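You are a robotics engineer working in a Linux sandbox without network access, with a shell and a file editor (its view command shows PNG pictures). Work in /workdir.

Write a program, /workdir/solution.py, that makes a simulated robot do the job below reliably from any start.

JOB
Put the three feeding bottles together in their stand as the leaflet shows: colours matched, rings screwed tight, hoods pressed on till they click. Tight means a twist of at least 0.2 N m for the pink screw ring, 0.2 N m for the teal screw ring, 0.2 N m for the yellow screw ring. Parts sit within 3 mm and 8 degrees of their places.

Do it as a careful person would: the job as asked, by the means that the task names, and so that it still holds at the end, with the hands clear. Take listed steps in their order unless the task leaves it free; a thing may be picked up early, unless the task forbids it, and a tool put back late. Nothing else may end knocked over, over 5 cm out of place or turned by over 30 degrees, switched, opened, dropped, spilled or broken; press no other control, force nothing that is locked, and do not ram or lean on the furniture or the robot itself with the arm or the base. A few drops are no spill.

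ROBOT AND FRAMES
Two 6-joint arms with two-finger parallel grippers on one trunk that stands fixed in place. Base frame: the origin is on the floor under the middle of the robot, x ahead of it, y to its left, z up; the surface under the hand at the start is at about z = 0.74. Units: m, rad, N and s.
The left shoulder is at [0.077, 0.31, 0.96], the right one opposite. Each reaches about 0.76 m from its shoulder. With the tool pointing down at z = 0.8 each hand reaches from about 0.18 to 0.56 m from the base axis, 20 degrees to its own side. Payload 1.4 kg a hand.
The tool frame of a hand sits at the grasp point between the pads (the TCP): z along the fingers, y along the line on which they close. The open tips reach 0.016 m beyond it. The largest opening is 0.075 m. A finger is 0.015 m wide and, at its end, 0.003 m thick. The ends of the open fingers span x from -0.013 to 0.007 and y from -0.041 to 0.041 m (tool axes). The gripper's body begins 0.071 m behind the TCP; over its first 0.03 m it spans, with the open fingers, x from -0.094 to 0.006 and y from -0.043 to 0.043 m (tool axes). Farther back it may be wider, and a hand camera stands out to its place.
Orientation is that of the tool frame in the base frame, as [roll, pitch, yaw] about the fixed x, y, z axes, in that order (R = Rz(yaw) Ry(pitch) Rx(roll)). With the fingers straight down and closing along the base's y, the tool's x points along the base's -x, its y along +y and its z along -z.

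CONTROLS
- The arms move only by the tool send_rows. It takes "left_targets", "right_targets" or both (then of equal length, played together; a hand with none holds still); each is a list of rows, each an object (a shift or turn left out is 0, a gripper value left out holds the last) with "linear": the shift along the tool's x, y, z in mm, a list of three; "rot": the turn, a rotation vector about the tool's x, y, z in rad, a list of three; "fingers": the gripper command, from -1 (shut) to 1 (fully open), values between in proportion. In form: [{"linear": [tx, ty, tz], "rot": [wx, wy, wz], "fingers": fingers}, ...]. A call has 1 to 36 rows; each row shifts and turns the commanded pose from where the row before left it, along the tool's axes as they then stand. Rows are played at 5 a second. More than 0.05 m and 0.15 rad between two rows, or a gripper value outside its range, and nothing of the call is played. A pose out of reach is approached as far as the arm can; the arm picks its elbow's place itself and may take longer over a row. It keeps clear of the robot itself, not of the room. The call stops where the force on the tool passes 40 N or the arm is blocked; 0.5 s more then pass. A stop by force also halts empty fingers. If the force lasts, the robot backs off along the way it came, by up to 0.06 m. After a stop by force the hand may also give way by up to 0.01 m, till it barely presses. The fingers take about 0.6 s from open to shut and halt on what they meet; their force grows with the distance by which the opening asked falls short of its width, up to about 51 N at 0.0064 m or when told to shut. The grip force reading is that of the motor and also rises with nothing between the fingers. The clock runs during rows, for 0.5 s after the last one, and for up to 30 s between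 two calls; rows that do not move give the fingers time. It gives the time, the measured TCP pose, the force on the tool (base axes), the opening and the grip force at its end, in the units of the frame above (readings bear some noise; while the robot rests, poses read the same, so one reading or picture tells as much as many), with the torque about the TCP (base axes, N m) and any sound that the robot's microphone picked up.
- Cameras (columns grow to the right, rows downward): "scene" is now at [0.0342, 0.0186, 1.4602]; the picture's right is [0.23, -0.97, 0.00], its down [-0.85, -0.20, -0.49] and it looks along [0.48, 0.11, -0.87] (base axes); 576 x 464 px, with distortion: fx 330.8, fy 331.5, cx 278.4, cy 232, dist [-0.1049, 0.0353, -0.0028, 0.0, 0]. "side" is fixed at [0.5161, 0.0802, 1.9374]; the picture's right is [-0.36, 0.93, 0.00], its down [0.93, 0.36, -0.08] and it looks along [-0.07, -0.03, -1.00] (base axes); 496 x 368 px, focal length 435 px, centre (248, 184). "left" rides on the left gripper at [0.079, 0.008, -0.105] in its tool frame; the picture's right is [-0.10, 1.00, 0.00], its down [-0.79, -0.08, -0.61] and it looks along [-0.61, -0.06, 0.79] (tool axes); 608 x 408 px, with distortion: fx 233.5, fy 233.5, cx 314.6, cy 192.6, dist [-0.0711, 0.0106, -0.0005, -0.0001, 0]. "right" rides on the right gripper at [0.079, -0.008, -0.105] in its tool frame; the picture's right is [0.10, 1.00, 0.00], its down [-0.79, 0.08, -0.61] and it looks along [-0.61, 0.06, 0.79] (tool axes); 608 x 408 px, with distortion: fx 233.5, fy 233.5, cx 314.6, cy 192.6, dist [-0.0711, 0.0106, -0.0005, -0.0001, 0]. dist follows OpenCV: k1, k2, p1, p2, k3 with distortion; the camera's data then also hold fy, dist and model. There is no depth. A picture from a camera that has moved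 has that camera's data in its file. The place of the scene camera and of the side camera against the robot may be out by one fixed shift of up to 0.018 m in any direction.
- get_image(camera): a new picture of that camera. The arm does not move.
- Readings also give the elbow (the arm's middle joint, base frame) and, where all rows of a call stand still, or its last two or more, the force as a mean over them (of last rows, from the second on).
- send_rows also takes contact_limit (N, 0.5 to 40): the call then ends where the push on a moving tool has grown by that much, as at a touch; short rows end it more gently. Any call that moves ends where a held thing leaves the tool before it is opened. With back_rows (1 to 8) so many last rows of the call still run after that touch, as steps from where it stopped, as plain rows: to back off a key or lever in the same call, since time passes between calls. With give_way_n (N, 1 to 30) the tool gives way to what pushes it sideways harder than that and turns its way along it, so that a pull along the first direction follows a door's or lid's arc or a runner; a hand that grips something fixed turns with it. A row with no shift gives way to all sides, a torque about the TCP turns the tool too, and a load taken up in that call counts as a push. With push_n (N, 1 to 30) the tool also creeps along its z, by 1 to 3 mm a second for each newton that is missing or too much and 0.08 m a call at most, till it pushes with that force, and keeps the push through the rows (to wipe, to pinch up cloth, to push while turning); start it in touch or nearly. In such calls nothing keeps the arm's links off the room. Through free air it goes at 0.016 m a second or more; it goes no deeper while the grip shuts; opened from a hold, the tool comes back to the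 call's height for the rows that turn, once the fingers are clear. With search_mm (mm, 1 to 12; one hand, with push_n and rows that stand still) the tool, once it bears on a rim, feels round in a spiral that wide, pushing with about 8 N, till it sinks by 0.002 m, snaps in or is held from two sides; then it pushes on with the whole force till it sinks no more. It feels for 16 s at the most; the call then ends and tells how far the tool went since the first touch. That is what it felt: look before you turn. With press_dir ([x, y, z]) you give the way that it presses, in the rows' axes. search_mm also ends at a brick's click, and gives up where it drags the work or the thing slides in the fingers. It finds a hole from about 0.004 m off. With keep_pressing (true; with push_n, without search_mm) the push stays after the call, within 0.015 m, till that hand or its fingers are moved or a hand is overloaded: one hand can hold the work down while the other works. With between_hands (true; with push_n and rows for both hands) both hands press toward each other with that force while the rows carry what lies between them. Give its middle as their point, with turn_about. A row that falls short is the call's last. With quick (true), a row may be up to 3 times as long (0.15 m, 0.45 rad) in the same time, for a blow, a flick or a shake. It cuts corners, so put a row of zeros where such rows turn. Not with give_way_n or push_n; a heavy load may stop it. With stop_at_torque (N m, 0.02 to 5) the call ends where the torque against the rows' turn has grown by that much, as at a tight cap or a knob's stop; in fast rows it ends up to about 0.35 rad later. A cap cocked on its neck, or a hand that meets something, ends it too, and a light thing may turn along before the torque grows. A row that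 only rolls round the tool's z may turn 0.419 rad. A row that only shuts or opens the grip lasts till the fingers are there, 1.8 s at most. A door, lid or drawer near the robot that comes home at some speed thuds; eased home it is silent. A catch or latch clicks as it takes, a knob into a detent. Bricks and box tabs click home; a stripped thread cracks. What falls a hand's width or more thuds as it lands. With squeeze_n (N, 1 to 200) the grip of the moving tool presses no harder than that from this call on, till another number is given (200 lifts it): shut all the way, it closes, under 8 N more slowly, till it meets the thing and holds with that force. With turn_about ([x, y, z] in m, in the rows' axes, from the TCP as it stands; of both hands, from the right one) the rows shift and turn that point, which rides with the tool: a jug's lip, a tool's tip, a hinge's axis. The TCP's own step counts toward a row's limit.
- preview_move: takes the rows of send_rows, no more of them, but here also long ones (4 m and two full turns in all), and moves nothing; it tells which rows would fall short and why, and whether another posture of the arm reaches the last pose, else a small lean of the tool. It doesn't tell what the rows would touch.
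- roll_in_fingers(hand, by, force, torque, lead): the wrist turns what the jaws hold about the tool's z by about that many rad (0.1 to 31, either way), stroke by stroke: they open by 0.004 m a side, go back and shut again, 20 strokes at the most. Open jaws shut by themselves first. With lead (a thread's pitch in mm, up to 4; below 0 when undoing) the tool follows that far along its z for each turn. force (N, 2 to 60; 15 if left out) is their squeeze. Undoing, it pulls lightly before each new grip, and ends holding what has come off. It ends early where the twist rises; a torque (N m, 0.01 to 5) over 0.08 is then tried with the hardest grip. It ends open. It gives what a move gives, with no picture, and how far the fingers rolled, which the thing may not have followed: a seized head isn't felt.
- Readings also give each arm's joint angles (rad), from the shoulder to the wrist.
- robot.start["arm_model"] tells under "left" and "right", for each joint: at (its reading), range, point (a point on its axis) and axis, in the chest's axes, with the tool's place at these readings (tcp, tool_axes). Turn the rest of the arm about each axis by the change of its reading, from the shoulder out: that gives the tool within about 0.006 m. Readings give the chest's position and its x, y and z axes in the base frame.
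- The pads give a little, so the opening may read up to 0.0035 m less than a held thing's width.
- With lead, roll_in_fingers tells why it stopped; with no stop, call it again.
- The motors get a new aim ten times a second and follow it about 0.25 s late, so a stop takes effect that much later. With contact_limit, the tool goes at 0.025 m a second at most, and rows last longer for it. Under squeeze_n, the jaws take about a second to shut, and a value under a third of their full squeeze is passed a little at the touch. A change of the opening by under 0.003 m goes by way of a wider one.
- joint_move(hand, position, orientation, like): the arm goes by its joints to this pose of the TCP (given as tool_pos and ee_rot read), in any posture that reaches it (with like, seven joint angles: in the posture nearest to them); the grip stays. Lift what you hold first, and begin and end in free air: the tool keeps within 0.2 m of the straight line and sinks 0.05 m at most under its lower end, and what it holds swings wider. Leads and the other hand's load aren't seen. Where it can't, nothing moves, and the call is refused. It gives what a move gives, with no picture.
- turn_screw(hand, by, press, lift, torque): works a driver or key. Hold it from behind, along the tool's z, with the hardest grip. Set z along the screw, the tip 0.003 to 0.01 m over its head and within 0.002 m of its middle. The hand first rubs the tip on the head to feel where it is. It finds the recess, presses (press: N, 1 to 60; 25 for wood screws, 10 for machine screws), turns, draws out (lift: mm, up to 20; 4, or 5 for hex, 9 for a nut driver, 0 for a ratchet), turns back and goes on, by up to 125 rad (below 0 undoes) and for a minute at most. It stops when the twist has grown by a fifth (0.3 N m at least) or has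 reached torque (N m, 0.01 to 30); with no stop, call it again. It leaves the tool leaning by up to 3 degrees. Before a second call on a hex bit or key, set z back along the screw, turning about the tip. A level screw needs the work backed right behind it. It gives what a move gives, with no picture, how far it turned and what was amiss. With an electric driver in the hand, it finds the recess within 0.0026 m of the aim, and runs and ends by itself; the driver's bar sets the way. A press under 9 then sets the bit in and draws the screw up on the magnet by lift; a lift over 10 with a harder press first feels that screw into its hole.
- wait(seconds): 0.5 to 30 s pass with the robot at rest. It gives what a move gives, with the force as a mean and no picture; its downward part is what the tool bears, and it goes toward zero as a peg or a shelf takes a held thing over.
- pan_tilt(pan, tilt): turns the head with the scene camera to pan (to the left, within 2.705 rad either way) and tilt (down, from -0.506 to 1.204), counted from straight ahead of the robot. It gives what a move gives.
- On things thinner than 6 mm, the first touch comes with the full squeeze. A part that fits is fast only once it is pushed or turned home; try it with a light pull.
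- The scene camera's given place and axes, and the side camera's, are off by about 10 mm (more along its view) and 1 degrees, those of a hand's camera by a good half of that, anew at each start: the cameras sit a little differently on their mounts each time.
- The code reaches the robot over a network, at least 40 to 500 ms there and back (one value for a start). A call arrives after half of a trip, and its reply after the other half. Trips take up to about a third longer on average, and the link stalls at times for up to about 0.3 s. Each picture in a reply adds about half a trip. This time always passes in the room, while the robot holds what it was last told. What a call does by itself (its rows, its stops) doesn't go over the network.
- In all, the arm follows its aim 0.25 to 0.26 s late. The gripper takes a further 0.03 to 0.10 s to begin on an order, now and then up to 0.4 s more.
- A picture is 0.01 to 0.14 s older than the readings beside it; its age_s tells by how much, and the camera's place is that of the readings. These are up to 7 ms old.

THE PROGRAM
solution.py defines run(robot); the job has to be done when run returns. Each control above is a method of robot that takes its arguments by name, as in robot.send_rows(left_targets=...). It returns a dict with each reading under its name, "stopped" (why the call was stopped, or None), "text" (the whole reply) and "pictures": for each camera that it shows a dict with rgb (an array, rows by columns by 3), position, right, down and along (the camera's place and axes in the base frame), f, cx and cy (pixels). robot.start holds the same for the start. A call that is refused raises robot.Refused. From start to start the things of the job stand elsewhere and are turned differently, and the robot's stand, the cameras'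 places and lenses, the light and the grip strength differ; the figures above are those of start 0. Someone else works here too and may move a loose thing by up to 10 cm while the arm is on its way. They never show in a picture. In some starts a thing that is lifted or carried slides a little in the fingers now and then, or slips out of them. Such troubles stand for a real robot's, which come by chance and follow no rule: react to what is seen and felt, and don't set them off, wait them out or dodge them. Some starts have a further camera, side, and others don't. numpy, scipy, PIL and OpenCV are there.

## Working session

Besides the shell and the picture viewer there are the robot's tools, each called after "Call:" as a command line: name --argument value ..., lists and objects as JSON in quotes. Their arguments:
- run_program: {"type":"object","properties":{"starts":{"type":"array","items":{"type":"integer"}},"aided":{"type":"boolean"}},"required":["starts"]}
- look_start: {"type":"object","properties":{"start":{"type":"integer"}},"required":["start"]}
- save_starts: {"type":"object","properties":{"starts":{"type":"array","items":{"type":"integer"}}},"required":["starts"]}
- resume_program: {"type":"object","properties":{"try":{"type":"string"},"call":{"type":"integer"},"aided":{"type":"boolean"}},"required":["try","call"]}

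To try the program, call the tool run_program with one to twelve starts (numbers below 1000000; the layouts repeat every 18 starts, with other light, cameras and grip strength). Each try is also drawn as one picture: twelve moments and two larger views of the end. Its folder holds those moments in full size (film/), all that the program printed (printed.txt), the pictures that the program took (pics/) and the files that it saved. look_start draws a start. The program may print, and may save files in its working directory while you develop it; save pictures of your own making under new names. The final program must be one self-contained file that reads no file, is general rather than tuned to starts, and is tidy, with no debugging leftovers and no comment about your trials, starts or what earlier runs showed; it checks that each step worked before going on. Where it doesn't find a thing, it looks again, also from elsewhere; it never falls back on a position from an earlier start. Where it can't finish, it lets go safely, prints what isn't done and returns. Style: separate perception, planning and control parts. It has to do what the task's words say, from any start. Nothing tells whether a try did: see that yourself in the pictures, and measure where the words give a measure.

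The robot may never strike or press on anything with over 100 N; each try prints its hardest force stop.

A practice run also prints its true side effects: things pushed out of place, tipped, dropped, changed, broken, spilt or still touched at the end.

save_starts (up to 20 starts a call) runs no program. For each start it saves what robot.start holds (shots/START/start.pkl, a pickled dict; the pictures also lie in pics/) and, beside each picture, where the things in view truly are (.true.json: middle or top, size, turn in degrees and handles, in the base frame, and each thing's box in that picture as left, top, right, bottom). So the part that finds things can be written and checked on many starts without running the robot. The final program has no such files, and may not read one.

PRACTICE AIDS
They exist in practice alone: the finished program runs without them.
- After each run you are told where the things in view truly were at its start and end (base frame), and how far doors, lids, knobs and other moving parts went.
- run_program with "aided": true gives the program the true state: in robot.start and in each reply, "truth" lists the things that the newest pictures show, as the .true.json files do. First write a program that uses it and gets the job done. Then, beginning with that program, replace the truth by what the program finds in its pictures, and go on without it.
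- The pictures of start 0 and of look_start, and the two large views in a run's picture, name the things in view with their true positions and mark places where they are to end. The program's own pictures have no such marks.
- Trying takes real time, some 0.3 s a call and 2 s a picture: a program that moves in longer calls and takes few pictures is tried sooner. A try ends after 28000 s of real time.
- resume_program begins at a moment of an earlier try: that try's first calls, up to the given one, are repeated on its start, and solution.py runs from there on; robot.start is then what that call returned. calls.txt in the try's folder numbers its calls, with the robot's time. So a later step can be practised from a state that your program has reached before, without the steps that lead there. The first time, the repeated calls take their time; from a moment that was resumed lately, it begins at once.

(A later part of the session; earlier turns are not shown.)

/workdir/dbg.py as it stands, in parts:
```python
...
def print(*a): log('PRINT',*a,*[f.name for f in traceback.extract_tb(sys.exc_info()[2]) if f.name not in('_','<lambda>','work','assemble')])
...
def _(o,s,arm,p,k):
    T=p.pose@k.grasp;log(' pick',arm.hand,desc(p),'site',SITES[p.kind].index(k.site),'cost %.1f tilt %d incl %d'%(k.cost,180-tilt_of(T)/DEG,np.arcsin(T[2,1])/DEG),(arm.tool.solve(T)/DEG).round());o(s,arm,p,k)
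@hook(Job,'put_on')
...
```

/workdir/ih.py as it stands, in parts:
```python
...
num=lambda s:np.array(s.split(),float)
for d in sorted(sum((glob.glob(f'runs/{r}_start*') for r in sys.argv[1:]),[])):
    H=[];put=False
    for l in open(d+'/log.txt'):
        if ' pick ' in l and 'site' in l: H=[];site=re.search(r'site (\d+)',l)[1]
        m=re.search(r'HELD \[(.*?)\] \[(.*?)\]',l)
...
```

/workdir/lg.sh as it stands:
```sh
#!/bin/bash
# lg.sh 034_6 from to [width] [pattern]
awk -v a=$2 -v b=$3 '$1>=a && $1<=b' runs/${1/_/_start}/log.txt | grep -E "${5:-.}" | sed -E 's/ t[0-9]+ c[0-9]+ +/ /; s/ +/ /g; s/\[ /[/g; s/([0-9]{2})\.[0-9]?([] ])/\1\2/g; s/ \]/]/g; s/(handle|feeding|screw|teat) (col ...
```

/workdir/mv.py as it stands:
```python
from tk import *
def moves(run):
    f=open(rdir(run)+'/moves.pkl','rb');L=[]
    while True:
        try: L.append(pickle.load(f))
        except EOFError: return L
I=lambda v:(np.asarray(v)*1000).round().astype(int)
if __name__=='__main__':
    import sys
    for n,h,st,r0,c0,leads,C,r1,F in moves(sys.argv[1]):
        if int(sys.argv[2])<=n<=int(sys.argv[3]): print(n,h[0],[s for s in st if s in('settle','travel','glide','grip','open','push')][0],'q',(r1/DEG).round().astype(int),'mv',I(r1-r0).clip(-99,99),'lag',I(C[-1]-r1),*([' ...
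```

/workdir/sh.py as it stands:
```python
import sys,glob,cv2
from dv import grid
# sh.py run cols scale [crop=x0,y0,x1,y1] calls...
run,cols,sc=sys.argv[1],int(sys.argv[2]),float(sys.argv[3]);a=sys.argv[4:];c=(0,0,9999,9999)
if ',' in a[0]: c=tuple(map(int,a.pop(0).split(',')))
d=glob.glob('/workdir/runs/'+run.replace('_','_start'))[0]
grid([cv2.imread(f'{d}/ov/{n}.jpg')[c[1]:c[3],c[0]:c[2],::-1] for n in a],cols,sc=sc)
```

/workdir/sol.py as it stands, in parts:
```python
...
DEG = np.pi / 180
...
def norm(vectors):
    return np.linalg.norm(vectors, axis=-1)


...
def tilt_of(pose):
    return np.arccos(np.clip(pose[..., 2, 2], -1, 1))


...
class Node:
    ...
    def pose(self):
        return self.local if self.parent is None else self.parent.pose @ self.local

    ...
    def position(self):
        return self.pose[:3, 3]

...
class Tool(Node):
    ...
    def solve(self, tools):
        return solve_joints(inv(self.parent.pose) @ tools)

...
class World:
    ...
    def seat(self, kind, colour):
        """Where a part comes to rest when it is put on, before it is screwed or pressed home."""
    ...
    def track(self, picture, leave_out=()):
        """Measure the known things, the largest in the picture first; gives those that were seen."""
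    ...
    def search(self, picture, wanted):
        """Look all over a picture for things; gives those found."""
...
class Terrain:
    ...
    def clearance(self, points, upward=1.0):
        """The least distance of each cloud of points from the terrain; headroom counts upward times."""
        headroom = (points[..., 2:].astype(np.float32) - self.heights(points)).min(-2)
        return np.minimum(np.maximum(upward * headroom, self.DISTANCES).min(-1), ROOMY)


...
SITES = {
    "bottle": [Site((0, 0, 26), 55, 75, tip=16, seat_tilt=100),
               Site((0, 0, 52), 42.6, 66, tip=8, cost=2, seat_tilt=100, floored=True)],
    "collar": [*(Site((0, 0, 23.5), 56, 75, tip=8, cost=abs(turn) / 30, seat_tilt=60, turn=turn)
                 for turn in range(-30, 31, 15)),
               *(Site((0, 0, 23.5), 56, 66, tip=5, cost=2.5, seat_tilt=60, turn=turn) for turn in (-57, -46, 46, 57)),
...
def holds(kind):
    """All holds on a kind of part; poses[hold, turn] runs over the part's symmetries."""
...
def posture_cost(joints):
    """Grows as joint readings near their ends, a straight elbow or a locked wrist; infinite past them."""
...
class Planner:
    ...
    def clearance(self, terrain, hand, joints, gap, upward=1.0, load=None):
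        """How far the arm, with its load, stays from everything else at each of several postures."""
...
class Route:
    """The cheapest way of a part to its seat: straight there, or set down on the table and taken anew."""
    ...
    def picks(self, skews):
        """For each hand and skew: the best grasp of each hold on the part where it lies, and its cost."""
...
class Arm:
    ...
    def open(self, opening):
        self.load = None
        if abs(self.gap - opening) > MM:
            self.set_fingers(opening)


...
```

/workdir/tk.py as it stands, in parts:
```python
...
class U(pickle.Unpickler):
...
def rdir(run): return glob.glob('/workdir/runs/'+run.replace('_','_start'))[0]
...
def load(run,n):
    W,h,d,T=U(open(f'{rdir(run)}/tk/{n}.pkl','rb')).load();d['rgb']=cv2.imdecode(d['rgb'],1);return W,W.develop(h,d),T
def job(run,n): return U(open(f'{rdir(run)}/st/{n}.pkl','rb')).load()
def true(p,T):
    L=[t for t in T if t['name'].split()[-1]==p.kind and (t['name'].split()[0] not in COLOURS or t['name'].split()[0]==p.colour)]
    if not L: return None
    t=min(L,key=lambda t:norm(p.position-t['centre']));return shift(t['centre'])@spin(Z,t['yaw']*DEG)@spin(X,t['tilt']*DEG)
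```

```bash
cd /workdir; cat > t53.py <<'EOF'
# true slides in the hand
import sys,re
from tk import *
kinds=sys.argv[1].split(',')
for d in sorted(sum((glob.glob(f'runs/{r}_start*') for r in sys.argv[2:]),[])):
    run=d[5:].replace('start','');new=True;seq=[]
    for l in open(d+'/log.txt'):
        if ' pick ' in l and 'site' in l: seq.append([l.split()[6],re.search(r'site (\d+)',l)[1]])
        if 'HELD' in l and seq: seq[-1].append(int(l.split()[0]))
    for kind,site,*ns in seq:
        if kind not in kinds: continue
        o=[];L0=None;big=False
        for n in ns[:5]:
            W,h,dd,T=U(open(f'{rdir(run)}/tk/{n}.pkl','rb')).load();p=[p for p in W.parts if isinstance(p.parent,Tool)][0];t=true(p,T)
            if t is None or norm(t[:3,3]-p.position)>.04: continue
            if L0 is None: L0=p.local;off=t[:3,3]-p.position
            P=p.parent.pose@L0;e=(t[:3,3]-P[:3,3]-off)@p.parent.pose[:3,:3]*1000;a,b=tilt_of(P)/DEG,tilt_of(t)/DEG
            big|=norm(e)>5 or abs(a-b)>4;o.append('%d%s t%.0f/%.0f'%(n,e.round().astype(int),a,b))
        if big: print(run,kind,site,*o)
EOF
python3 t53.py teat,ring,hood 036 037 039 047 2>&1 | sed 's/  */ /g; s/\[ /[/g' | cut -c1-170
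```

```text
036_41 teat 0 264[0 0 0] t0/0 266[6 0 -2] t7/6 268[5 1 0] t0/0
036_41 teat 0 288[0 0 0] t0/0 290[3 3 -4] t10/10 292[3 3 -4] t1/1
036_41 ring 0 508[0 0 0] t0/0 510[6 4 -2] t5/5 512[5 1 -2] t1/1
036_41 hood 0 655[0 0 0] t0/0 657[6 2 1] t14/14 659[5 1 2] t1/0
039_55 teat 1 359[0 0 0] t14/6 362[-1 -1 0] t13/6
039_55 ring 0 616[0 0 0] t0/0 618[4 -1 -3] t13/12 620[3 -1 -5] t1/1
039_59 teat 0 283[0 0 0] t0/0 285[7 3 -3] t6/7 287[8 2 -2] t0/0
039_59 teat 0 312[0 0 0] t1/0 314[4 8 -4] t4/4 316[4 9 -5] t0/1
039_59 teat 0 333[0 0 0] t0/0 335[5 3 -2] t2/2 337[5 3 -3] t0/0
039_59 ring 1 443[0 0 0] t0/0 445[10 5 -4] t10/10 447[8 3 -6] t1/0
039_59 ring 1 535[0 0 0] t0/0 537[6 1 -1] t12/12 539[6 2 0] t0/0
039_59 hood 0 663[0 0 0] t1/0 665[7 -1 -1] t8/7 667[6 -1 0] t4/6
039_63 teat 0 477[0 0 0] t0/0 479[3 0 -3] t11/10 481[3 1 -4] t0/0
039_63 teat 0 499[0 0 0] t0/0 501[4 5 -5] t0/1 507[3 2 -5] t0/0
039_63 ring 0 556[0 0 0] t1/1 558[3 2 -2] t10/10 561[3 1 0] t0/0 593[3 1 -1] t3/4 595[3 2 -1] t6/1
039_63 hood 0 1013[0 0 0] t0/0 1015[4 6 0] t2/2
039_68 teat 0 412[0 0 0] t0/1 414[-1 5 3] t5/6 416[-3 5 2] t4/4 437[-4 3 1] t10/9 439[-2 3 3] t4/2
047_105 teat 1 370[0 0 0] t27/9 372[-4 0 0] t0/18
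047_91 teat 0 335[0 0 0] t0/0 338[5 1 -1] t6/6 340[4 1 0] t3/3
047_91 teat 1 377[0 0 0] t14/7 379[0 -1 -2] t7/3
047_91 ring 1 667[0 0 0] t1/1 669[5 2 -2] t8/7 671[4 2 -2] t0/0
047_97 ring 0 723[0 0 0] t0/0 725[2 0 3] t4/6 727[2 -1 4] t4/1
047_97 hood 1 1075[0 0 0] t14/0 1077[-1 0 0] t5/11
047_98 teat 0 427[0 0 0] t0/0 429[5 2 -1] t5/5 432[4 1 0] t1/0
047_98 ring 1 846[0 0 0] t0/0 848[5 3 0] t0/0
047_98 ring 0 864[0 0 0] t1/0 866[4 3 1] t7/7 868[3 1 -1] t1/0
047_98 hood 0 987[0 0 0] t0/0 989[4 4 -2] t0/0
```

```bash
cd /workdir; ./lg.sh 047_91 350 380 190; ./lg.sh 047_91 635 668 190
```

```text
352 look right 13 d [0.7 0.4 1.] bad
352 seat True 0.83 teat [502 47 892] y-45 t0 true [510 51 892] y10 t0
352 TASK teat [737 -117 760] y0 t0 true [744 -112 760] y-54 t0 -> pink MB 328
355 look right 3 d [-1.6 0.9 -1.8] bad
358 look right 3 d [0.6 -0.1 1.6] bad
358 pick right teat [746 -115 759] y0 t0 true [744 -112 760] y-54 t0 site 1 cost 14 tilt 59 incl 0 [9. 85 -61 13 30 -20]
360 ! {'stopped in row 8 (right hand)': 'the force on the tool passed its limit at 40 N (the readings are from after the stop); the commanded pose is now the measured one'}
360 settle 2 [-11 -2.4 -9.3] F [1. 0. 3.6] 
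360 PRINT The teat of the pink bottle: stopped in row 8 (right hand): the force on the tool passed its limit at 40 N (the readings are from after the stop); the commanded pose is now the mea
360 TASK teat [746 -115 759] y0 t0 true [745 -112 760] y-54 t0 -> pink MB 328
363 look right 0 d [0. 0. 0.] bad white_teat(1.0 0.00 0.0 0)
365 look right 1 d [1.2 0.9 2.8] bad
367 look right 3 d [-0.2 -0.8 -0.6] bad
367 pick right teat [742 -116 759] y0 t0 true [746 -112 760] y-53 t0 site 1 cost 16 tilt 54 incl -13 [13 77 -49 9. 16 -29]
371 settle 4 [0.2 0.2 2.5] F [-3.6 -0.1 0.5] 
374 settle 3 [0. 1.1 1.7] F [-2.1 -0.1 1.1] 
375 MOVED teat [744 -112 760] t0 [748 -113 762] t5 close_on grip set_fingers
375 grip 0.0132 [0.9 0.8 0.]
376 glide [-0.4 -1.1 -10] F [3.4 0.8 -0.2] teat [738 -115 778] y0 t14 true [742 -110 779] y-51 t7 gap 0.0129
377 look right 3 d [-0. -0.2 -0.3] bad HELD [12 1.4 20] [-48 -6.8 -30]
377 relay [358 282 759]
379 look right 8 d [-2.9 1.7 0.6] bad HELD [12 1.3 20] [-48 -6.5 -30]
637 settle 4 [-0.5 0.8 1.6] F [-0.8 0.2 1.6] 
638 grip 0.0558 [0.3 0. 0.6]
638 stroke left 32 deg N 1 tilt 42 - true [509 50 808] y-177 t0
639 push [0. 0. -1. 0. 0. 0.] [-0.6 0.6 1.8] F [0.1 0.8 0.5] T [0.01, -0.02, 0.01] 0.0558
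640 push [0. 0. -1. 0. 0. 0.] [0.4 0.5 2.] F [-1.8 1.2 0.7] T [0.02, -0.03, -0.06] 0.0558
641 push [-0. -0. -0. 0. 0. 0.] [1. 0.7 2.8] F [-0.5 -0.2 0.7] T [0.05, -0.01, 0.0] 0.0558
643 twisted -32 (False,) before 532 - true [509 49 808] y-145 t0 true [505 175 754] y-90 t0
644 look left 7 d [-0.1 -0.6 -0.2] bad white_teat(0.8 0.55 0.9 0)
644 handles -0.8 true [509 49 825] y89 t0
644 TASK ring [343 -262 753] y0 t0 true [353 -261 754] y-90 t0 -> pink MB 328
646 look left 3 d [-1.1 -0.8 0.2] bad
649 look left 2 d [0.5 0. 0.1] bad
649 pick left ring [343 -262 753] y0 t0 true [353 -261 754] y-90 t0 site 1 cost 3.2 tilt 41 incl 0 [-67 69 -37 18 14 -17]
653 settle 4 [0.9 -1.4 5.6] F [-1.5 4. 1.] 
653 PRINT The ring of the pink bottle: the left hand is held off its aim pick close_on settle
653 TASK ring [343 -262 753] y0 t0 true [353 -261 754] y-90 t0 -> pink MB 328
655 look left 4 d [-0.1 0.1 -0.4] bad
658 look left 3 d [-0.2 -0.3 0.] bad
658 pick left ring [342 -262 753] y0 t0 true [353 -261 754] y-90 t0 site 1 cost 6.6 tilt 41 incl 0 [-69 75 -49 30 24 -31]
660 settle 2 [0.1 1.3 -1.4] F [-0.3 -1.4 0.1] 
664 settle 4 [-0.1 0.3 0.] F [-0.8 0. -0.2] 
665 grip 0.0558 [0.1 -0.3 -1.6]
666 glide [-0.3 2.4 -4.] F [0. -1.7 -2.7] ring [342 -259 779] y0 t1 true [352 -259 779] y-90 t1 gap 0.0558
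667 look left 3 d [-0.3 -0. -0.3] bad HELD [0.8 -0. 10] [-38 -0.5 -42]
```

```bash
cd /workdir; ./lg.sh 047_106 205 312 210
```

```text
207 settle 3 [0.6 0.5 -0.9] F [-0.6 0.7 0.2] straw [536 192 869] y115 t0 true [536 194 871] y97 t0
208 glide [0.4 0.4 6.4] F [0.3 -0.4 -0.3] straw [536 192 861] y114 t0 true [536 194 863] y97 t1 gap 0.0406
209 MOVED vent straw [536 194 863] t1 [536 192 841] t0 let_go open set_fingers
210 put done straw [535 191 840] y114 t0 true [536 192 841] y95 t0
212 look right 3 d [0.1 0.7 1.] bad
212 seat True 0.57 straw [535 191 840] y115 t0 true [536 192 841] y95 t0
212 TASK straw [633 24 753] y82 t76 true [634 26 753] y86 t76 -> yellow MB 320
214 look right 7 d [0.5 -0.5 -1.2] bad blue_straw(0.7 0.19 0.2 0)
217 look right 3 d [-0. 1. 2.7] bad
217 pick right straw [632 23 753] y82 t77 true [634 26 753] y86 t76 site 5 cost 19 tilt 48 incl -20 [25 75 -46 17 23 -49]
219 settle 2 [2.7 0.3 4.9] F [-3.6 -1.2 0.2] 
225 settle 6 [2.2 -0.6 2.3] F [-0.9 -0.5 0.7] 
226 MOVED vent straw [634 26 753] t76 [633 69 753] t76 close_on grip set_fingers
226 ! {'stopped in row 3 (right hand)': 'the held thing left the tool; the commanded pose is now the measured one'}
226 grip 0.0077 [2.1 1.5 2.4]
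228 grip 0.0 [0.2 0. -0.2]
228 PRINT The straw of the yellow bottle: the blue straw slipped out of the fingers pick glide follow send _check_load
228 FIND ['blue straw']
231 look scene 19 d bad blue_straw(0.8 0.43 0.4 0)
233 look right 9 d [-0.4 -0.1 -0.5] bad
233 found straw [631 65 754] y120 t77 true [634 68 753] y-46 t76
235 look right 10 d [0.1 0.2 0.3] bad
237 look right 9 d [0.6 -0.3 0.5] bad
237 TASK straw [706 -400 754] y124 t78 true [707 -399 753] y-95 t76 -> teal MB 325
239 look right 1 d [0.1 -0.2 0.2] bad
242 look right 0 d [0. 0. 0.] bad
242 pick right straw [705 -399 754] y124 t78 true [707 -399 753] y-95 t76 site 6 cost 27 tilt 41 incl 24 [-10 77 -52 24 3. 35]
246 settle 4 [-1.2 -0.5 -3.1] F [0.9 -1.4 0.2] 
248 MOVED vent straw [707 -399 753] t76 [711 -399 753] t76 close_on settle glide
250 settle 4 [-1.1 0.2 1.9] F [-1.1 -0.2 0.7] 
251 MOVED vent straw [711 -399 753] t76 [723 -402 753] t76 close_on grip set_fingers
251 grip 0.0109 [2.6 1.1 0.1]
252 MOVED vent straw [723 -402 753] t76 [786 -467 753] t76 assemble pick glide
252 ! {'stopped in row 5 (right hand)': 'the held thing left the tool; the commanded pose is now the measured one'}
253 grip 0.0 [0.2 0.4 -0.1]
253 PRINT The straw of the teal bottle: the blue straw slipped out of the fingers pick glide follow send _check_load
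253 FIND ['blue straw']
256 look scene 20 d bad
258 look right 14 d [-0. 0. -0.1] bad
260 look right 14 d [0.3 -0.3 0.5] bad
260 found straw [792 -460 753] y-155 t66 true [786 -467 753] y-159 t76
262 look right 7 d [-0.3 0.4 -0.6] bad
262 found straw [782 -468 754] y155 t78 true [786 -467 753] y-159 t76
262 TASK straw [633 66 753] y120 t77 true [634 68 753] y-46 t76 -> teal MB 325
266 look left 3 d [0.6 -0.5 0.2] bad
269 look left 2 d [-0.7 0. -0.3] bad
269 pick left straw [633 67 753] y120 t77 true [634 68 753] y-46 t76 site 9 cost 19 tilt 30 incl -29 [-14 73 -42 30 -6. -90]
270 settle 1 [-0.8 0.2 1.2] F [-2.7 -0.2 -0.1] 
271 settle 1 [0.3 0. 1.1] F [-3.4 0.4 0.5] 
272 grip 0.0308 [1.3 -0.6 -1.1]
273 glide [-0.1 -0. 0.] F [3. -0.6 -0.9] straw [620 70 780] y120 t77 true [621 72 779] y-47 t76 gap 0.0308
274 look left 2 d [0.4 0.1 0.2] bad HELD [21 21 5.2] [-39 -40 5.5]
274 relay [406 103 754]
276 look left 6 d [0.4 -0.4 0.2] bad HELD [21 21 5.] [-39 -40 5.8]
278 settle 2 [-1.9 0.7 -3.4] F [-0.5 -0.5 -0.2] straw [404 103 756] y-33 t78 true [405 102 756] y-141 t76
279 glide [-2.4 1. 1.8] F [-1. 1.2 6.] straw [403 104 754] y-32 t78 true [404 103 754] y-142 t76 gap 0.0308
281 relay done straw [403 104 754] y-33 t78 true [406 101 753] y179 t76
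283 look left 5 d [0.1 -0.1 -0.] bad
286 look left 6 d [0.4 -0.8 -0.4] bad
286 pick left straw [406 101 753] y-29 t76 true [406 101 753] y179 t76 site 0 cost -0.9 tilt 28 incl 0 [-51 49 8. 39 27 80]
287 settle 1 [-0.5 -0.3 -0.3] F [0. 0. 0.1] 
288 settle 1 [-0.7 0.2 -0.6] F [0.2 0.9 1.4] 
289 MOVED vent straw [405 102 756] t76 [407 100 753] t76 close_on grip set_fingers
289 grip 0.0406 [0.9 -0.7 1.1]
290 glide [2.5 -3.3 2.1] F [1.3 0.6 -1.4] straw [409 98 786] y-29 t76 true [410 97 785] y-179 t76 gap 0.0406
291 look left 4 d [0.1 -0.2 -0.1] bad HELD [20 0.2 26] [-42 -0.1 -38]
293 look left 15 d [0.3 0.2 -0.5] bad HELD [20 0.2 26] [-42 -0.3 -38]
293 put [524 68 840] tilt 47 bottle [524 68 807] y-49 t0 true [524 68 808] y-58 t0
295 look left 12 d [0. -0.4 0.5] bad HELD [20 0.2 27] [-42 -0.3 -38]
298 settle 3 [-0.8 -0.3 -1.4] F [-0.3 0.4 -0.1] straw [523 67 869] y107 t0 true [523 68 869] y-41 t0
299 glide [0.7 -0.3 -0.6] F [-1.3 0.8 1.] straw [524 67 853] y107 t0 true [525 67 854] y-41 t0 gap 0.0406
300 MOVED vent straw [525 67 854] t0 [524 68 841] t0 let_go open set_fingers
301 put done straw [524 68 840] y107 t0 true [524 68 841] y-41 t0
303 look left 13 d [-0.3 0.4 -0.5] bad
303 seat True 0.61 straw [524 68 840] y107 t0 true [524 68 841] y-41 t0
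303 TASK straw [783 -467 753] y157 t78 true [786 -467 753] y-159 t76 -> yellow MB 325
306 look right 1 d [-0. 0.1 -0.1] bad
306 found straw [787 -470 752] y144 t82 true [786 -467 753] y-159 t76
308 look right 1 d [0.2 -0.3 0.5] bad
310 look right 1 d [-0.2 0.1 -0.4] bad
310 PRINT The straw of the yellow bottle: no way to take the blue straw pick
310 TASK straw [784 -467 753] y154 t80 true [786 -467 753] y-159 t76 -> yellow MB 325
312 look right 2 d [0.3 0.1 0.5] bad
```

```bash
cd /workdir; cat ps.py; python3 ps.py 046 straw | cut -c1-200 | tail -70
```

```text
import glob,re,sys,collections
rows=[]
for f in sorted(glob.glob('runs/0*/log.txt')):
    run=f.split('/')[1]
    if int(run[:3])<int(sys.argv[1]): continue
    L=open(f).read().split('\n')
    for i,l in enumerate(L):
        m=re.match(r'(\d+) t\d+ c\d+ +pick (\w+) \w+ (\w+) \[ *([-\d.]+) +([-\d.]+) +([-\d.]+) *\] y(-?\d+) t(\d+) .*site (\d+) cost ([\d.]+|inf) tilt (\d+) incl (-?\d+)',l)
        if not m: continue
        res='ok'
        for k in L[i+1:i+60]:
            if 'PRINT' in k:
                res='close' if 'close well' in k else 'slip' if 'slipped' in k else 'slid' if 'slid' in k else 'held' if 'held off' in k and 'close_on' in k else 'short' if 'close_on' in k else 'ok';break
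            if ' put done' in k or 'relay done' in k: break
        rows.append((run.replace('_start','_'),*m.groups(),res))
C=collections.defaultdict(collections.Counter)
for r in rows: C[r[3],int(r[9]),'lie' if int(r[8])>30 else 'up'][r[-1]]+=1
for k in sorted(C): print(k,dict(C[k]))
for r in rows:
    if len(sys.argv)>2 and r[3] in sys.argv[2:] and (r[-1]!='ok' or int(r[9])>0): print(r[0],r[1],r[3],'%.0f %.0f'%(float(r[4]),float(r[5])),'t'+r[8],'s'+r[9],'c'+r[10],'tilt',r[11],'incl',r[12],r[-1])
('straw', 3, 'lie') {'ok': 5}
('straw', 4, 'lie') {'ok': 1}
('straw', 5, 'lie') {'ok': 3, 'slip': 1}
('straw', 6, 'lie') {'ok': 1, 'slip': 1, 'close': 1}
('straw', 7, 'lie') {'ok': 4, 'slip': 1}
('straw', 8, 'lie') {'ok': 15, 'slid': 1}
('straw', 9, 'lie') {'ok': 2}
('straw', 10, 'lie') {'ok': 6, 'held': 1, 'slip': 2}
('straw', 11, 'lie') {'ok': 2}
('teat', 0, 'up') {'ok': 9, 'slid': 1}
('teat', 1, 'up') {'ok': 13, 'held': 1, 'short': 1}
046_72 61 straw 616 -81 t78 s8 c18.8 tilt 37 incl 2 ok
046_72 85 straw 522 -240 t80 s8 c11.1 tilt 20 incl 8 ok
046_76 48 straw 397 -89 t76 s8 c12.7 tilt 40 incl 5 ok
046_76 69 straw 619 -74 t76 s5 c25.0 tilt 39 incl -14 ok
046_78 49 straw 450 -386 t76 s8 c17.4 tilt 21 incl 13 ok
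046_78 74 straw 475 106 t76 s3 c10.7 tilt 2 incl 0 ok
046_78 94 straw 612 -378 t79 s8 c14.4 tilt 29 incl -3 ok
046_79 49 straw 381 -212 t78 s10 c12.0 tilt 34 incl 8 ok
046_79 71 straw 708 -357 t77 s10 c12.3 tilt 32 incl -14 ok
046_80 49 straw 602 -263 t76 s8 c9.5 tilt 45 incl 0 ok
046_80 94 straw 678 -216 t81 s1 c27.8 tilt 39 incl 15 ok
046_80 119 straw 722 -321 t77 s8 c14.2 tilt 51 incl 18 ok
046_81 49 straw 610 -120 t81 s8 c12.7 tilt 42 incl 0 slid
046_81 79 straw 745 -204 t77 s6 c28.5 tilt 55 incl 18 ok
046_82 49 straw 531 -129 t81 s10 c13.8 tilt 6 incl 0 ok
046_85 50 straw 575 -203 t76 s8 c9.4 tilt 34 incl 0 ok
046_85 73 straw 607 116 t76 s8 c11.1 tilt 24 incl -1 ok
046_85 95 straw 588 -84 t85 s10 c19.6 tilt 33 incl -15 held
046_85 114 straw 589 -83 t85 s7 c19.0 tilt 33 incl -28 ok
046_87 61 straw 761 -114 t77 s10 c22.2 tilt 54 incl -14 ok
046_87 101 straw 285 -88 t73 s1 c9.8 tilt 6 incl 0 ok
046_88 49 straw 671 -440 t76 s8 c11.3 tilt 36 incl 9 ok
046_88 70 straw 710 -404 t80 s2 c71.0 tilt 48 incl -27 ok
046_88 95 straw 637 26 t77 s7 c23.5 tilt 43 incl -21 ok
046_89 48 straw 547 -102 t77 s5 c15.8 tilt 44 incl -13 ok
046_89 71 straw 668 -218 t77 s10 c19.4 tilt 44 incl -15 slip
046_89 125 straw 319 241 t76 s10 c9.6 tilt 18 incl -18 slip
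046_89 160 straw 347 226 t76 s8 c11.8 tilt 24 incl 9 ok
046_89 179 straw 551 -432 t76 s10 c14.0 tilt 22 incl 0 ok
047_103 190 straw 574 -197 t76 s8 c9.4 tilt 34 incl 0 ok
047_103 238 straw 587 -77 t85 s3 c13.8 tilt 23 incl -5 ok
047_103 282 straw 605 122 t76 s3 c16.3 tilt 16 incl -15 ok
047_104 248 straw 638 -264 t76 s3 c10.7 tilt 15 incl 14 ok
047_105 207 straw 481 -323 t77 s1 c4.9 tilt 19 incl 14 ok
047_105 265 straw 759 -110 t76 s11 c19.4 tilt 55 incl -22 ok
047_106 191 straw 669 -440 t79 s1 c8.6 tilt 29 incl 24 ok
047_106 217 straw 633 24 t77 s5 c19.9 tilt 48 incl -20 slip
047_106 242 straw 705 -400 t78 s6 c27.4 tilt 41 incl 24 slip
047_106 269 straw 634 67 t77 s9 c19.4 tilt 30 incl -29 ok
047_107 236 straw 676 -209 t77 s7 c10.0 tilt 29 incl -22 ok
047_107 273 straw 554 -95 t78 s5 c14.9 tilt 44 incl -12 ok
047_90 224 straw 522 -251 t81 s7 c10.2 tilt 21 incl 6 ok
047_90 252 straw 620 -91 t80 s8 c21.9 tilt 42 incl 14 ok
047_91 223 straw 326 -53 t80 s1 c2.0 tilt 15 incl -6 ok
047_91 271 straw 310 -194 t81 s1 c9.6 tilt 11 incl -7 ok
047_94 235 straw 394 -91 t77 s1 c4.3 tilt 4 incl 0 ok
047_94 274 straw 614 -76 t78 s8 c21.9 tilt 46 incl 12 ok
047_97 337 straw 374 -211 t78 s1 c2.9 tilt 14 incl 14 ok
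047_97 365 straw 498 204 t76 s3 c10.1 tilt 20 incl 0 ok
047_97 405 straw 703 -353 t77 s10 c9.6 tilt 32 incl -14 ok
047_97 442 straw 383 261 t180 s4 c16.3 tilt 66 incl 0 ok
047_98 296 straw 719 -330 t77 s9 c20.2 tilt 50 incl 18 ok
047_98 319 straw 417 209 t79 s1 c4.7 tilt 10 incl 8 ok
047_98 345 straw 679 -224 t80 s2 c23.0 tilt 45 incl 21 close
047_98 360 straw 673 -220 t80 s7 c27.0 tilt 40 incl 9 slip
047_99 280 straw 611 -117 t81 s8 c8.6 tilt 48 incl 4 ok
047_99 325 straw 565 256 t9 s2 c10.6 tilt 16 incl 4 ok
047_99 353 straw 746 -203 t77 s6 c25.8 tilt 55 incl 18 close
047_99 375 straw 716 -202 t77 s11 c25.2 tilt 47 incl -3 ok
```

```bash
cd /workdir; cat > t54.py <<'EOF'
# best pick per site at a logged moment
import sys
from tk import *
for a in sys.argv[1:]:
    run,n,kind,x,y=a.split(',');W,pic,T=load(run,int(n));W.track(pic)
    p=min((p for p in W.parts if p.kind==kind),key=lambda p:norm(p.position[:2]*1000-(float(x),float(y))));p.tried_grasps=p.tried_grasps[:-1]
    R=Route(Planner(W),p,W.seat(kind,'teal'));B={}
    for h,G,C in R.picks([(0,0)]+R.SKEWS):
        for i in np.flatnonzero(np.isfinite(C)):
            k=(h[0],SITES[kind].index(R.holds.sites[i]))
            if C[i]<B.get(k,(1e9,))[0]: B[k]=(C[i],p.pose@G[i],h,R.gaps[i])
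    print(a,p.position*1000,p.pose[:3,2])
    for k,(c,t,h,g) in sorted(B.items(),key=lambda b:b[1][0])[:6]:
        q=W.tools[h].solve(t);print('  ',k,'%.1f'%c,'tilt %d incl %d'%(180-tilt_of(t)/DEG,np.arcsin(t[2,1])/DEG),(q/DEG).round(),'room %.1f'%(1000*R.planner.clearance(R.terrain,h,q[None],g,4)[0]),'post %.1f'%posture_cost(q-W.tools[h].offset))
EOF
python3 t54.py 047_106,214,straw,633,24 047_106,239,straw,705,-400 047_99,350,straw,746,-203 047_107,270,straw,554,-95 047_98,342,straw,679,-224 047_98,357,straw,673,-220; ./lg.sh 047_98 338 385 190; python3 sh.py 047_106 2 0.9 214 217 239 242
```

```text
047_106,214,straw,633,24 [632.7  23.9 753.5] [ 1.  -0.1  0.2]
   ('r', 5) 14.4 tilt 51 incl -20 [ 24.  74. -41.  12.  26. -48.] room 26.0 post 0.2
   ('l', 10) 15.2 tilt 50 incl 11 [-20.  77. -46.  17. -27.  40.] room 17.1 post 0.3
   ('l', 11) 17.2 tilt 50 incl 11 [-20.  77. -46.  17. -27.  40.] room 17.1 post 0.3
   ('r', 8) 17.3 tilt 51 incl -7 [ 24.  79. -51.  14.  23. -29.] room 19.0 post 0.7
   ('l', 6) 18.7 tilt 49 incl 27 [-18.  79. -54.  31. -38.  79.] room 26.0 post 2.1
   ('r', 9) 19.3 tilt 51 incl -7 [ 24.  79. -51.  14.  23. -29.] room 19.0 post 0.7
047_106,239,straw,705,-400 [ 705.3 -399.5  754.2] [0.8 0.6 0.2]
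   ('r', 6) 22.1 tilt 41 incl 24 [-10.  77. -52.  24.   3.  35.] room 11.0 post 1.0
   ('r', 2) 22.7 tilt 47 incl -30 [ -3.  77. -47.  13.  -1. -43.] room 6.0 post 0.3
   ('r', 10) 23.2 tilt 48 incl 0 [ -3.  80. -54.  20. -19.  19.] room 6.0 post 1.5
   ('r', 7) 23.5 tilt 43 incl -10 [ -7.  79. -55.  24.   6. -23.] room 6.0 post 2.0
   ('r', 3) 24.1 tilt 53 incl -2 [-16.  78. -46.  18.  37. -36.] room 5.2 post 0.5
   ('r', 11) 25.2 tilt 48 incl 0 [ -3.  80. -54.  20. -19.  19.] room 6.0 post 1.5
047_99,350,straw,746,-203 [ 745.9 -202.8  753.9] [0.4 0.9 0.2]
   ('r', 6) 21.0 tilt 55 incl 18 [  8.  80. -48.   4.   4.  20.] room 11.0 post 0.3
   ('r', 2) 27.4 tilt 56 incl -36 [ 11.  85. -55.   7.  14. -55.] room 5.5 post 2.0
   ('r', 3) 29.1 tilt 50 incl -15 [  8.  84. -58.  15.  10. -29.] room 4.7 post 3.1
047_107,270,straw,554,-95 [554.3 -94.7 758.6] [ 0.  -1.   0.2]
   ('r', 8) 7.5 tilt 51 incl 19 [  9.  46.  15. -14.  32.  -4.] room 11.0 post 0.2
   ('r', 9) 9.5 tilt 40 incl 19 [ 11.  50.  -1.  12.  30. -10.] room 11.0 post 0.1
   ('r', 5) 10.3 tilt 40 incl -12 [ 27.  45.   6.   6. -24.  14.] room 26.0 post 0.0
   ('l', 5) 10.5 tilt 44 incl -12 [-45.  71. -41.  23.  23. -44.] room 26.0 post 0.1
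   ('l', 8) 10.7 tilt 44 incl -2 [-40.  71. -38.  14.  -3.  -1.] room 11.0 post 0.0
   ('r', 10) 10.8 tilt 8 incl 2 [  27.   62.  -30.   57.   -8. -111.] room 11.0 post 1.7
338 look left 4 d [0.1 0.2 0.2] bad
338 seat True 0.65 straw [556 250 841] y82 t0 true [551 263 841] y111 t0
338 TASK straw [679 -223 757] y74 t80 true [681 -210 756] y73 t81 -> teal MB 316
341 look right 1 d [0.1 -0.2 0.4] bad
345 look right 0 d [0. 0. 0.] bad
345 pick right straw [679 -223 757] y75 t80 true [681 -210 756] y73 t81 site 2 cost 23 tilt 45 incl 21 [3. 76 -48 18 7. 25]
349 settle 4 [-1.1 0. -2.3] F [-4.1 -0.4 0.9] 
352 settle 3 [0.2 -0.3 0.6] F [-4. -0.7 0.3] 
353 MOVED vent straw [681 -210 756] t81 [676 -207 755] t80 close_on grip set_fingers
353 grip 0.0 [3.5 0.5 3.2]
355 PRINT The straw of the teal bottle: the fingers did not close well on the blue straw pick close_on
355 TASK straw [679 -223 757] y75 t80 true [676 -207 755] y72 t80 -> teal MB 316
357 look right 2 d [0.1 -0.2 0.1] bad
360 look right 1 d [-0.2 -0. -0.3] bad
360 pick right straw [672 -220 756] y73 t80 true [676 -207 755] y72 t80 site 7 cost 27 tilt 40 incl 9 [4. 73 -45 23 7. 7.]
363 settle 3 [-0.5 -0.2 -2.8] F [-1.3 -0.7 0.] 
367 settle 4 [1.8 -0.3 0.7] F [1.9 0.4 4.] 
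368 grip 0.0397 [0.4 -0.5 -0.4]
369 MOVED vent straw [676 -207 755] t80 [674 -208 777] t79 assemble pick glide
369 glide [-1.7 3.7 -6.1] F [-1. 0.4 -0.6] straw [670 -231 778] y90 t77 true [674 -208 777] y71 t79 gap 0.0397
370 look right 1 d [-0.2 -0. -0.3] bad blue_straw(0.1 0.00 0.0 0) HELD [26 0.2 -2.3] [-51 -0.3 25]
370 relay [418 210 754]
371 MOVED vent straw [674 -208 777] t79 [346 226 751] t73 hover go travel
371 ! {'stopped in row 35 (right hand)': 'the held thing left the tool; the commanded pose is now the measured one'}
372 grip 0.0009 [0. 0.5 4.3]
372 PRINT The straw of the teal bottle: the blue straw slipped out of the fingers set_down hover go travel follow send _check_load
372 FIND ['blue straw']
375 look scene 20 d bad
377 look right 17 d [0.2 -0.3 0.1] bad
379 look right 10 d [0.5 -0.1 0.5] bad
381 look right 3 d [-0.2 0.2 -0.8] bad
383 look right 2 d [0.3 -0.2 0.3] bad
385 look right 18 d [0. -0.6 -0.2] bad
385 found straw [349 213 753] y120 t78 true [346 226 751] y101 t73Traceback (most recent call last):
  File "/workdir/t54.py", line 5, in <module>
    run,n,kind,x,y=a.split(',');W,pic,T=load(run,int(n));W.track(pic)
                                        ~~~~^^^^^^^^^^^^
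  File "/workdir/tk.py", line 14, in load
    W,h,d,T=U(open(f'{rdir(run)}/tk/{n}.pkl','rb')).load();d['rgb']=cv2.imdecode(d['rgb'],1);return W,W.develop(h,d),T
              ~~~~^^^^^^^^^^^^^^^^^^^^^^^^^^^^^^^^
FileNotFoundError: [Errno 2] No such file or directory: '/workdir/runs/047_start98/tk/342.pkl'
```

View /workdir/v/a.png

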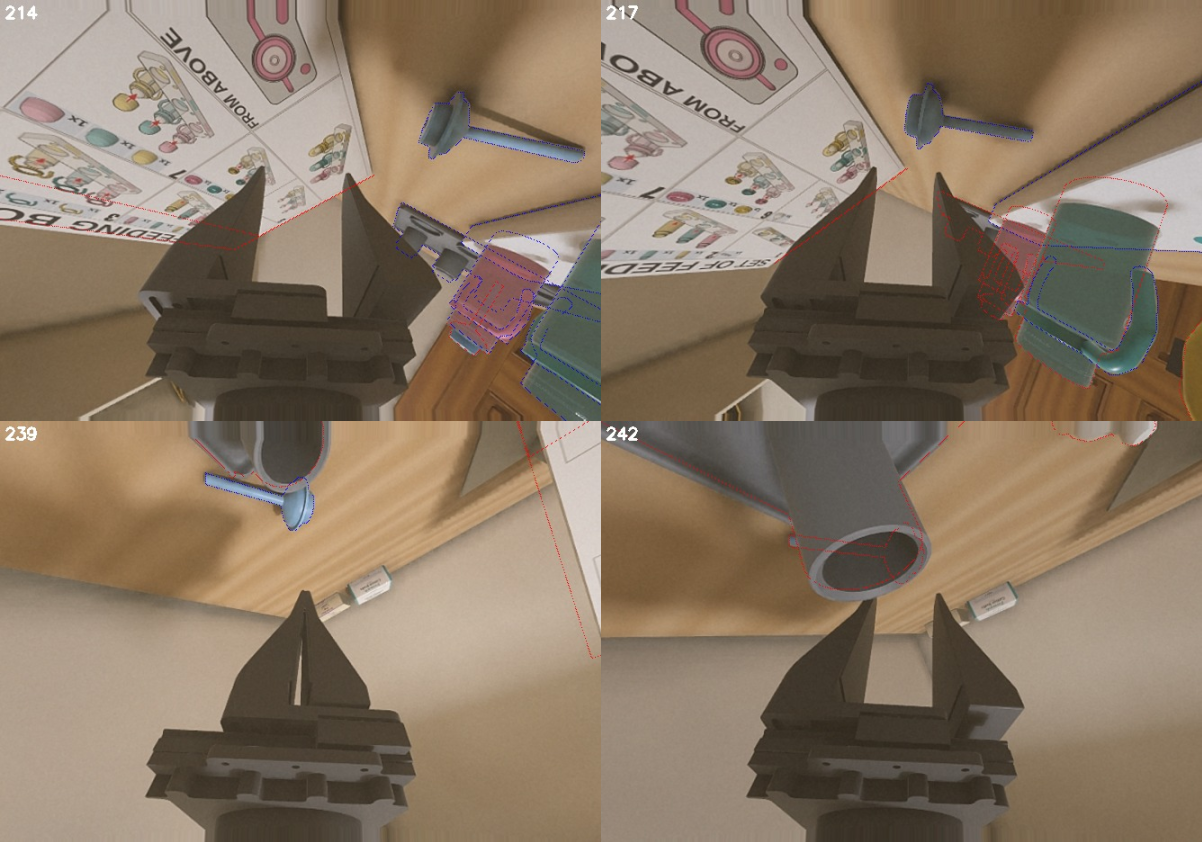

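```bash
cd /workdir; python3 mv.py 047_91 357 361 | cut -c1-260; python3 mv.py 047_91 650 653 | cut -c1-260; python3 sh.py 047_91 2 0.9 355 358 646 649; grep -l "passed its limit" runs/*/log.txt
```

```text
357 r travel q [ 10  77 -56   7  31 -22] mv [ 28  55 -24 -99  41 -39] lag [ 4 17 -1 -6  6 -8]
359 r settle q [ 10  81 -58   8  31 -22] mv [ -1  68 -37  22  -2  -7] lag [  3  15 -60  16 -11  -1]
360 r settle q [  9  79 -54   7  31 -22] mv [ -4 -41  62 -13   3   1] lag [   8  110 -242  102  -12    5]
361 r travel q [  6  68 -33 -17  13  -2] mv [-55 -99  99 -99 -99  99] lag [-5 15 -2 11  2  2]
650 l settle q [-66  67 -37  17  15 -15] mv [ -8  14  13 -18   4  -4] lag [-5 11  7 -3  3 -5]
651 l settle q [-66  67 -39  18  14 -15] mv [ -3   9 -26  14  -4   3] lag [ -4   4  33 -16  -6   5]
652 l settle q [-66  67 -35  16  14 -15] mv [  3 -12  69 -42   0  -1] lag [ -1   5 -10   7   5  -4]
653 l settle q [-66  67 -38  19  14 -15] mv [ -2   3 -64  50  -1   1] lag [ -4   8  13 -10   7  -2]
runs/047_start91/log.txt
```

View /workdir/v/a.png

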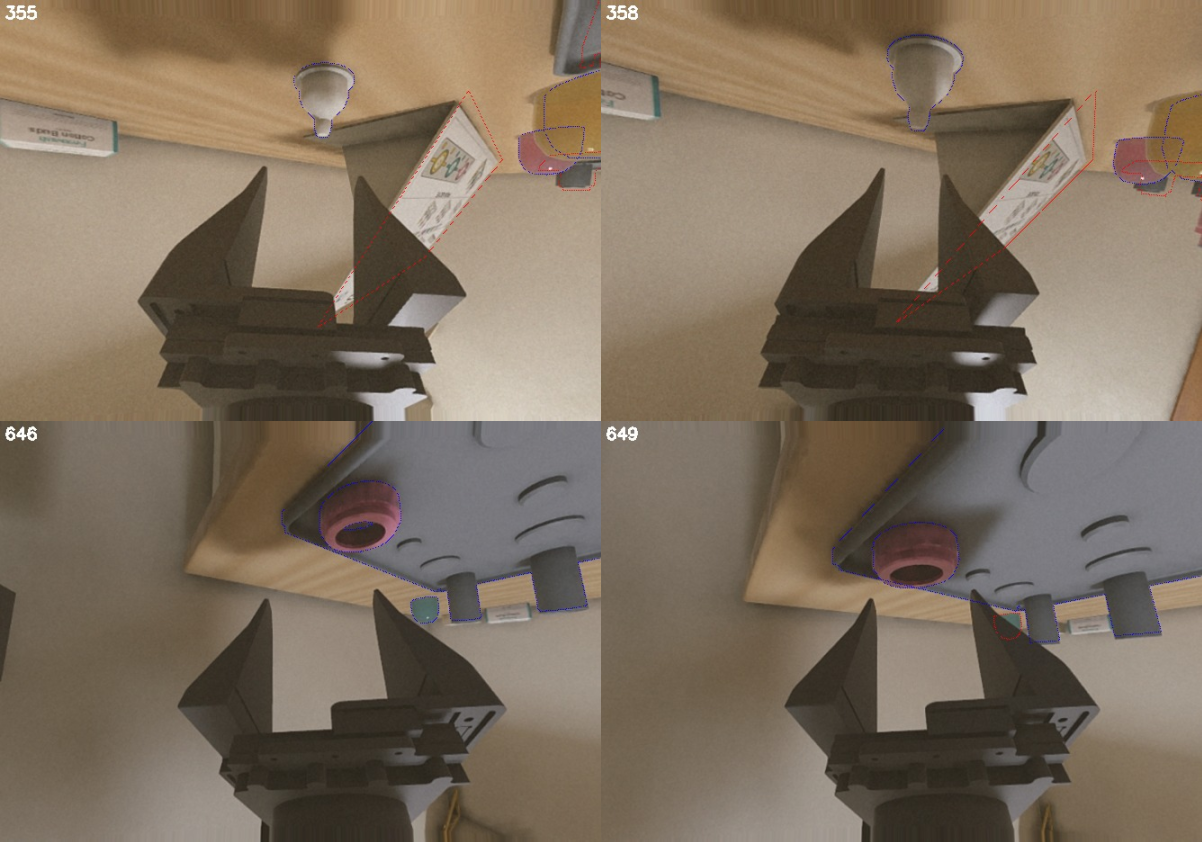

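```bash
cd /workdir; python3 ps.py 036 | grep collar; ./lg.sh 047_98 208 218 190 'pick|settle|grip|MOVED'; ./lg.sh 047_99 188 215 190 'pick|settle|grip|MOVED|found';./lg.sh 047_105 160 180 190 'pick|settle|grip|MOVED'; ./lg.sh 047_97 135 160 190 'pick|settle|grip|MOVED|relay|HELD'
```

```text
('collar', 0, 'up') {'ok': 5}
('collar', 1, 'up') {'ok': 3}
('collar', 2, 'up') {'ok': 15}
('collar', 3, 'up') {'ok': 7}
('collar', 4, 'up') {'ok': 6}
('collar', 5, 'lie') {'ok': 9}
('collar', 5, 'up') {'ok': 1, 'close': 2}
('collar', 6, 'up') {'ok': 1}
('collar', 7, 'lie') {'ok': 1}
('collar', 7, 'up') {'close': 2}
('collar', 8, 'lie') {'ok': 19, 'slid': 1, 'slip': 1}
('collar', 8, 'up') {'ok': 1}
('collar', 10, 'up') {'close': 2}
('collar', 11, 'lie') {'ok': 6}
('collar', 12, 'lie') {'ok': 1}
('collar', 18, 'lie') {'ok': 5}
('collar', 19, 'lie') {'ok': 2}
('collar', 24, 'lie') {'ok': 10}
('collar', 25, 'lie') {'ok': 7}
('collar', 30, 'lie') {'ok': 4}
('collar', 31, 'lie') {'ok': 3}
('collar', 35, 'lie') {'ok': 13}
('collar', 36, 'lie') {'ok': 2}
('collar', 37, 'lie') {'ok': 1}
('collar', 38, 'lie') {'ok': 1}
('collar', 42, 'lie') {'ok': 1}
208 pick left collar [795 427 767] y155 t1 true [789 441 767] y157 t0 site 10 cost 29 tilt 55 incl 11 [11 80 -54 10 2. 13]
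210 settle 2 [-0.4 -1.1 -0.9] F [-1.9 -0.1 1.7] 
211 MOVED collar [789 441 767] t0 [793 450 755] t61 close_on settle glide
214 settle 4 [1. 0.9 1.5] F [-2.9 0.1 -0.3] 
215 grip 0.0 [0.7 0.2 0.2]
217 PRINT The collar of the teal bottle: the fingers did not close well on the teal collar pick close_on
191 settle 4 [0.1 -0.4 -1.4] F [0.8 -0.5 -0.7] 
194 MOVED collar [679 586 767] t0 [674 583 766] t13 close_on settle glide
195 MOVED collar [674 583 766] t13 [674 587 765] t23 close_on settle glide
195 settle 4 [0.1 -0.3 -0.2] F [-1.6 -1.8 0.9] 
196 MOVED collar [674 587 765] t23 [654 596 759] t60 close_on grip set_fingers
196 grip 0.0084 [2.5 0. 0.9]
197 MOVED collar [654 596 759] t60 [651 595 757] t56 close_on open set_fingers
198 PRINT The collar of the pink bottle: the fingers did not close well on the pink collar pick close_on
204 found collar [651 597 754] y6 t56 true [651 595 757] y-174 t56
204 PRINT The collar of the pink bottle: the pink collar is not where it was pick
211 pick left collar [652 596 755] y6 t56 true [651 595 757] y-174 t56 site 37 cost 16 tilt 63 incl -33 [38 72 -33 1. -44 -8.]
213 settle 2 [-0.1 1.3 2.4] F [1.9 1.2 -0.6] 
215 settle 2 [0.5 -0.3 -1.5] F [-1.3 -0.8 1.3] 
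162 pick left collar [575 625 766] y130 t1 true [574 624 767] y-50 t0 site 5 cost 1.4 tilt 42 incl 0 [26 66 -38 31 30 -39]
163 settle 1 [-0.2 -0.3 -0.5] F [0.9 0.2 0.2] 
166 MOVED collar [574 624 767] t0 [572 616 757] t56 close_on settle glide
167 settle 4 [0.7 1.1 4.6] F [0.7 0.2 0.9] 
168 MOVED collar [572 616 757] t56 [578 614 757] t56 close_on grip set_fingers
168 grip 0.0 [0.5 0.5 3.1]
170 PRINT The collar of the pink bottle: the fingers did not close well on the pink collar pick close_on
176 pick left collar [578 614 756] y-62 t56 true [578 614 757] y-63 t56 site 5 cost 11 tilt 51 incl -12 [31 52 4. -16 6. -21]
178 settle 2 [2.5 0.7 3.9] F [0. -0.5 -0.3] 
137 pick left collar [499 593 760] y128 t50 true [500 586 761] y-51 t50 site 11 cost 9.2 tilt 23 incl -12 [42 58 -19 29 -8. -13]
139 settle 2 [1.9 -1.7 1.] F [1.1 0.8 -0.1] 
142 settle 3 [-0.4 0.4 0.8] F [-0.8 -0.6 0.2] 
143 grip 0.0085 [-0.3 -0.3 0.4]
144 MOVED collar [500 586 761] t50 [501 594 774] t68 assemble pick glide
145 look left 3 d [0.2 -0.3 0.1] bad HELD [4.8 -45 33] [-53 -19 2.1]
145 relay [465 175 761]
147 look left 8 d [-0.2 0.6 -0.1] bad HELD [4.5 -45 33] [-53 -20 2.3]
151 settle 4 [-3.6 -0.2 -0.6] F [-0.8 0. -0.7] collar [462 174 767] y89 t75 true [462 168 768] y-89 t75
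151 PRINT The collar of the pink bottle: the left hand is held off its aim set_down settle
151 relay [442 91 761]
153 look left 12 d [-0.1 0.5 -0.4] bad HELD [4.5 -45 33] [-53 -20 2.2]
154 settle 1 [-0.6 0.1 -0.9] F [0. -0.2 -0.1] collar [441 91 766] y89 t75 true [441 84 767] y-89 t75
156 MOVED collar [444 83 762] t74 [440 81 755] t61 let_go open set_fingers
157 relay done collar [443 90 761] y90 t75 true [440 81 755] y-87 t61
```

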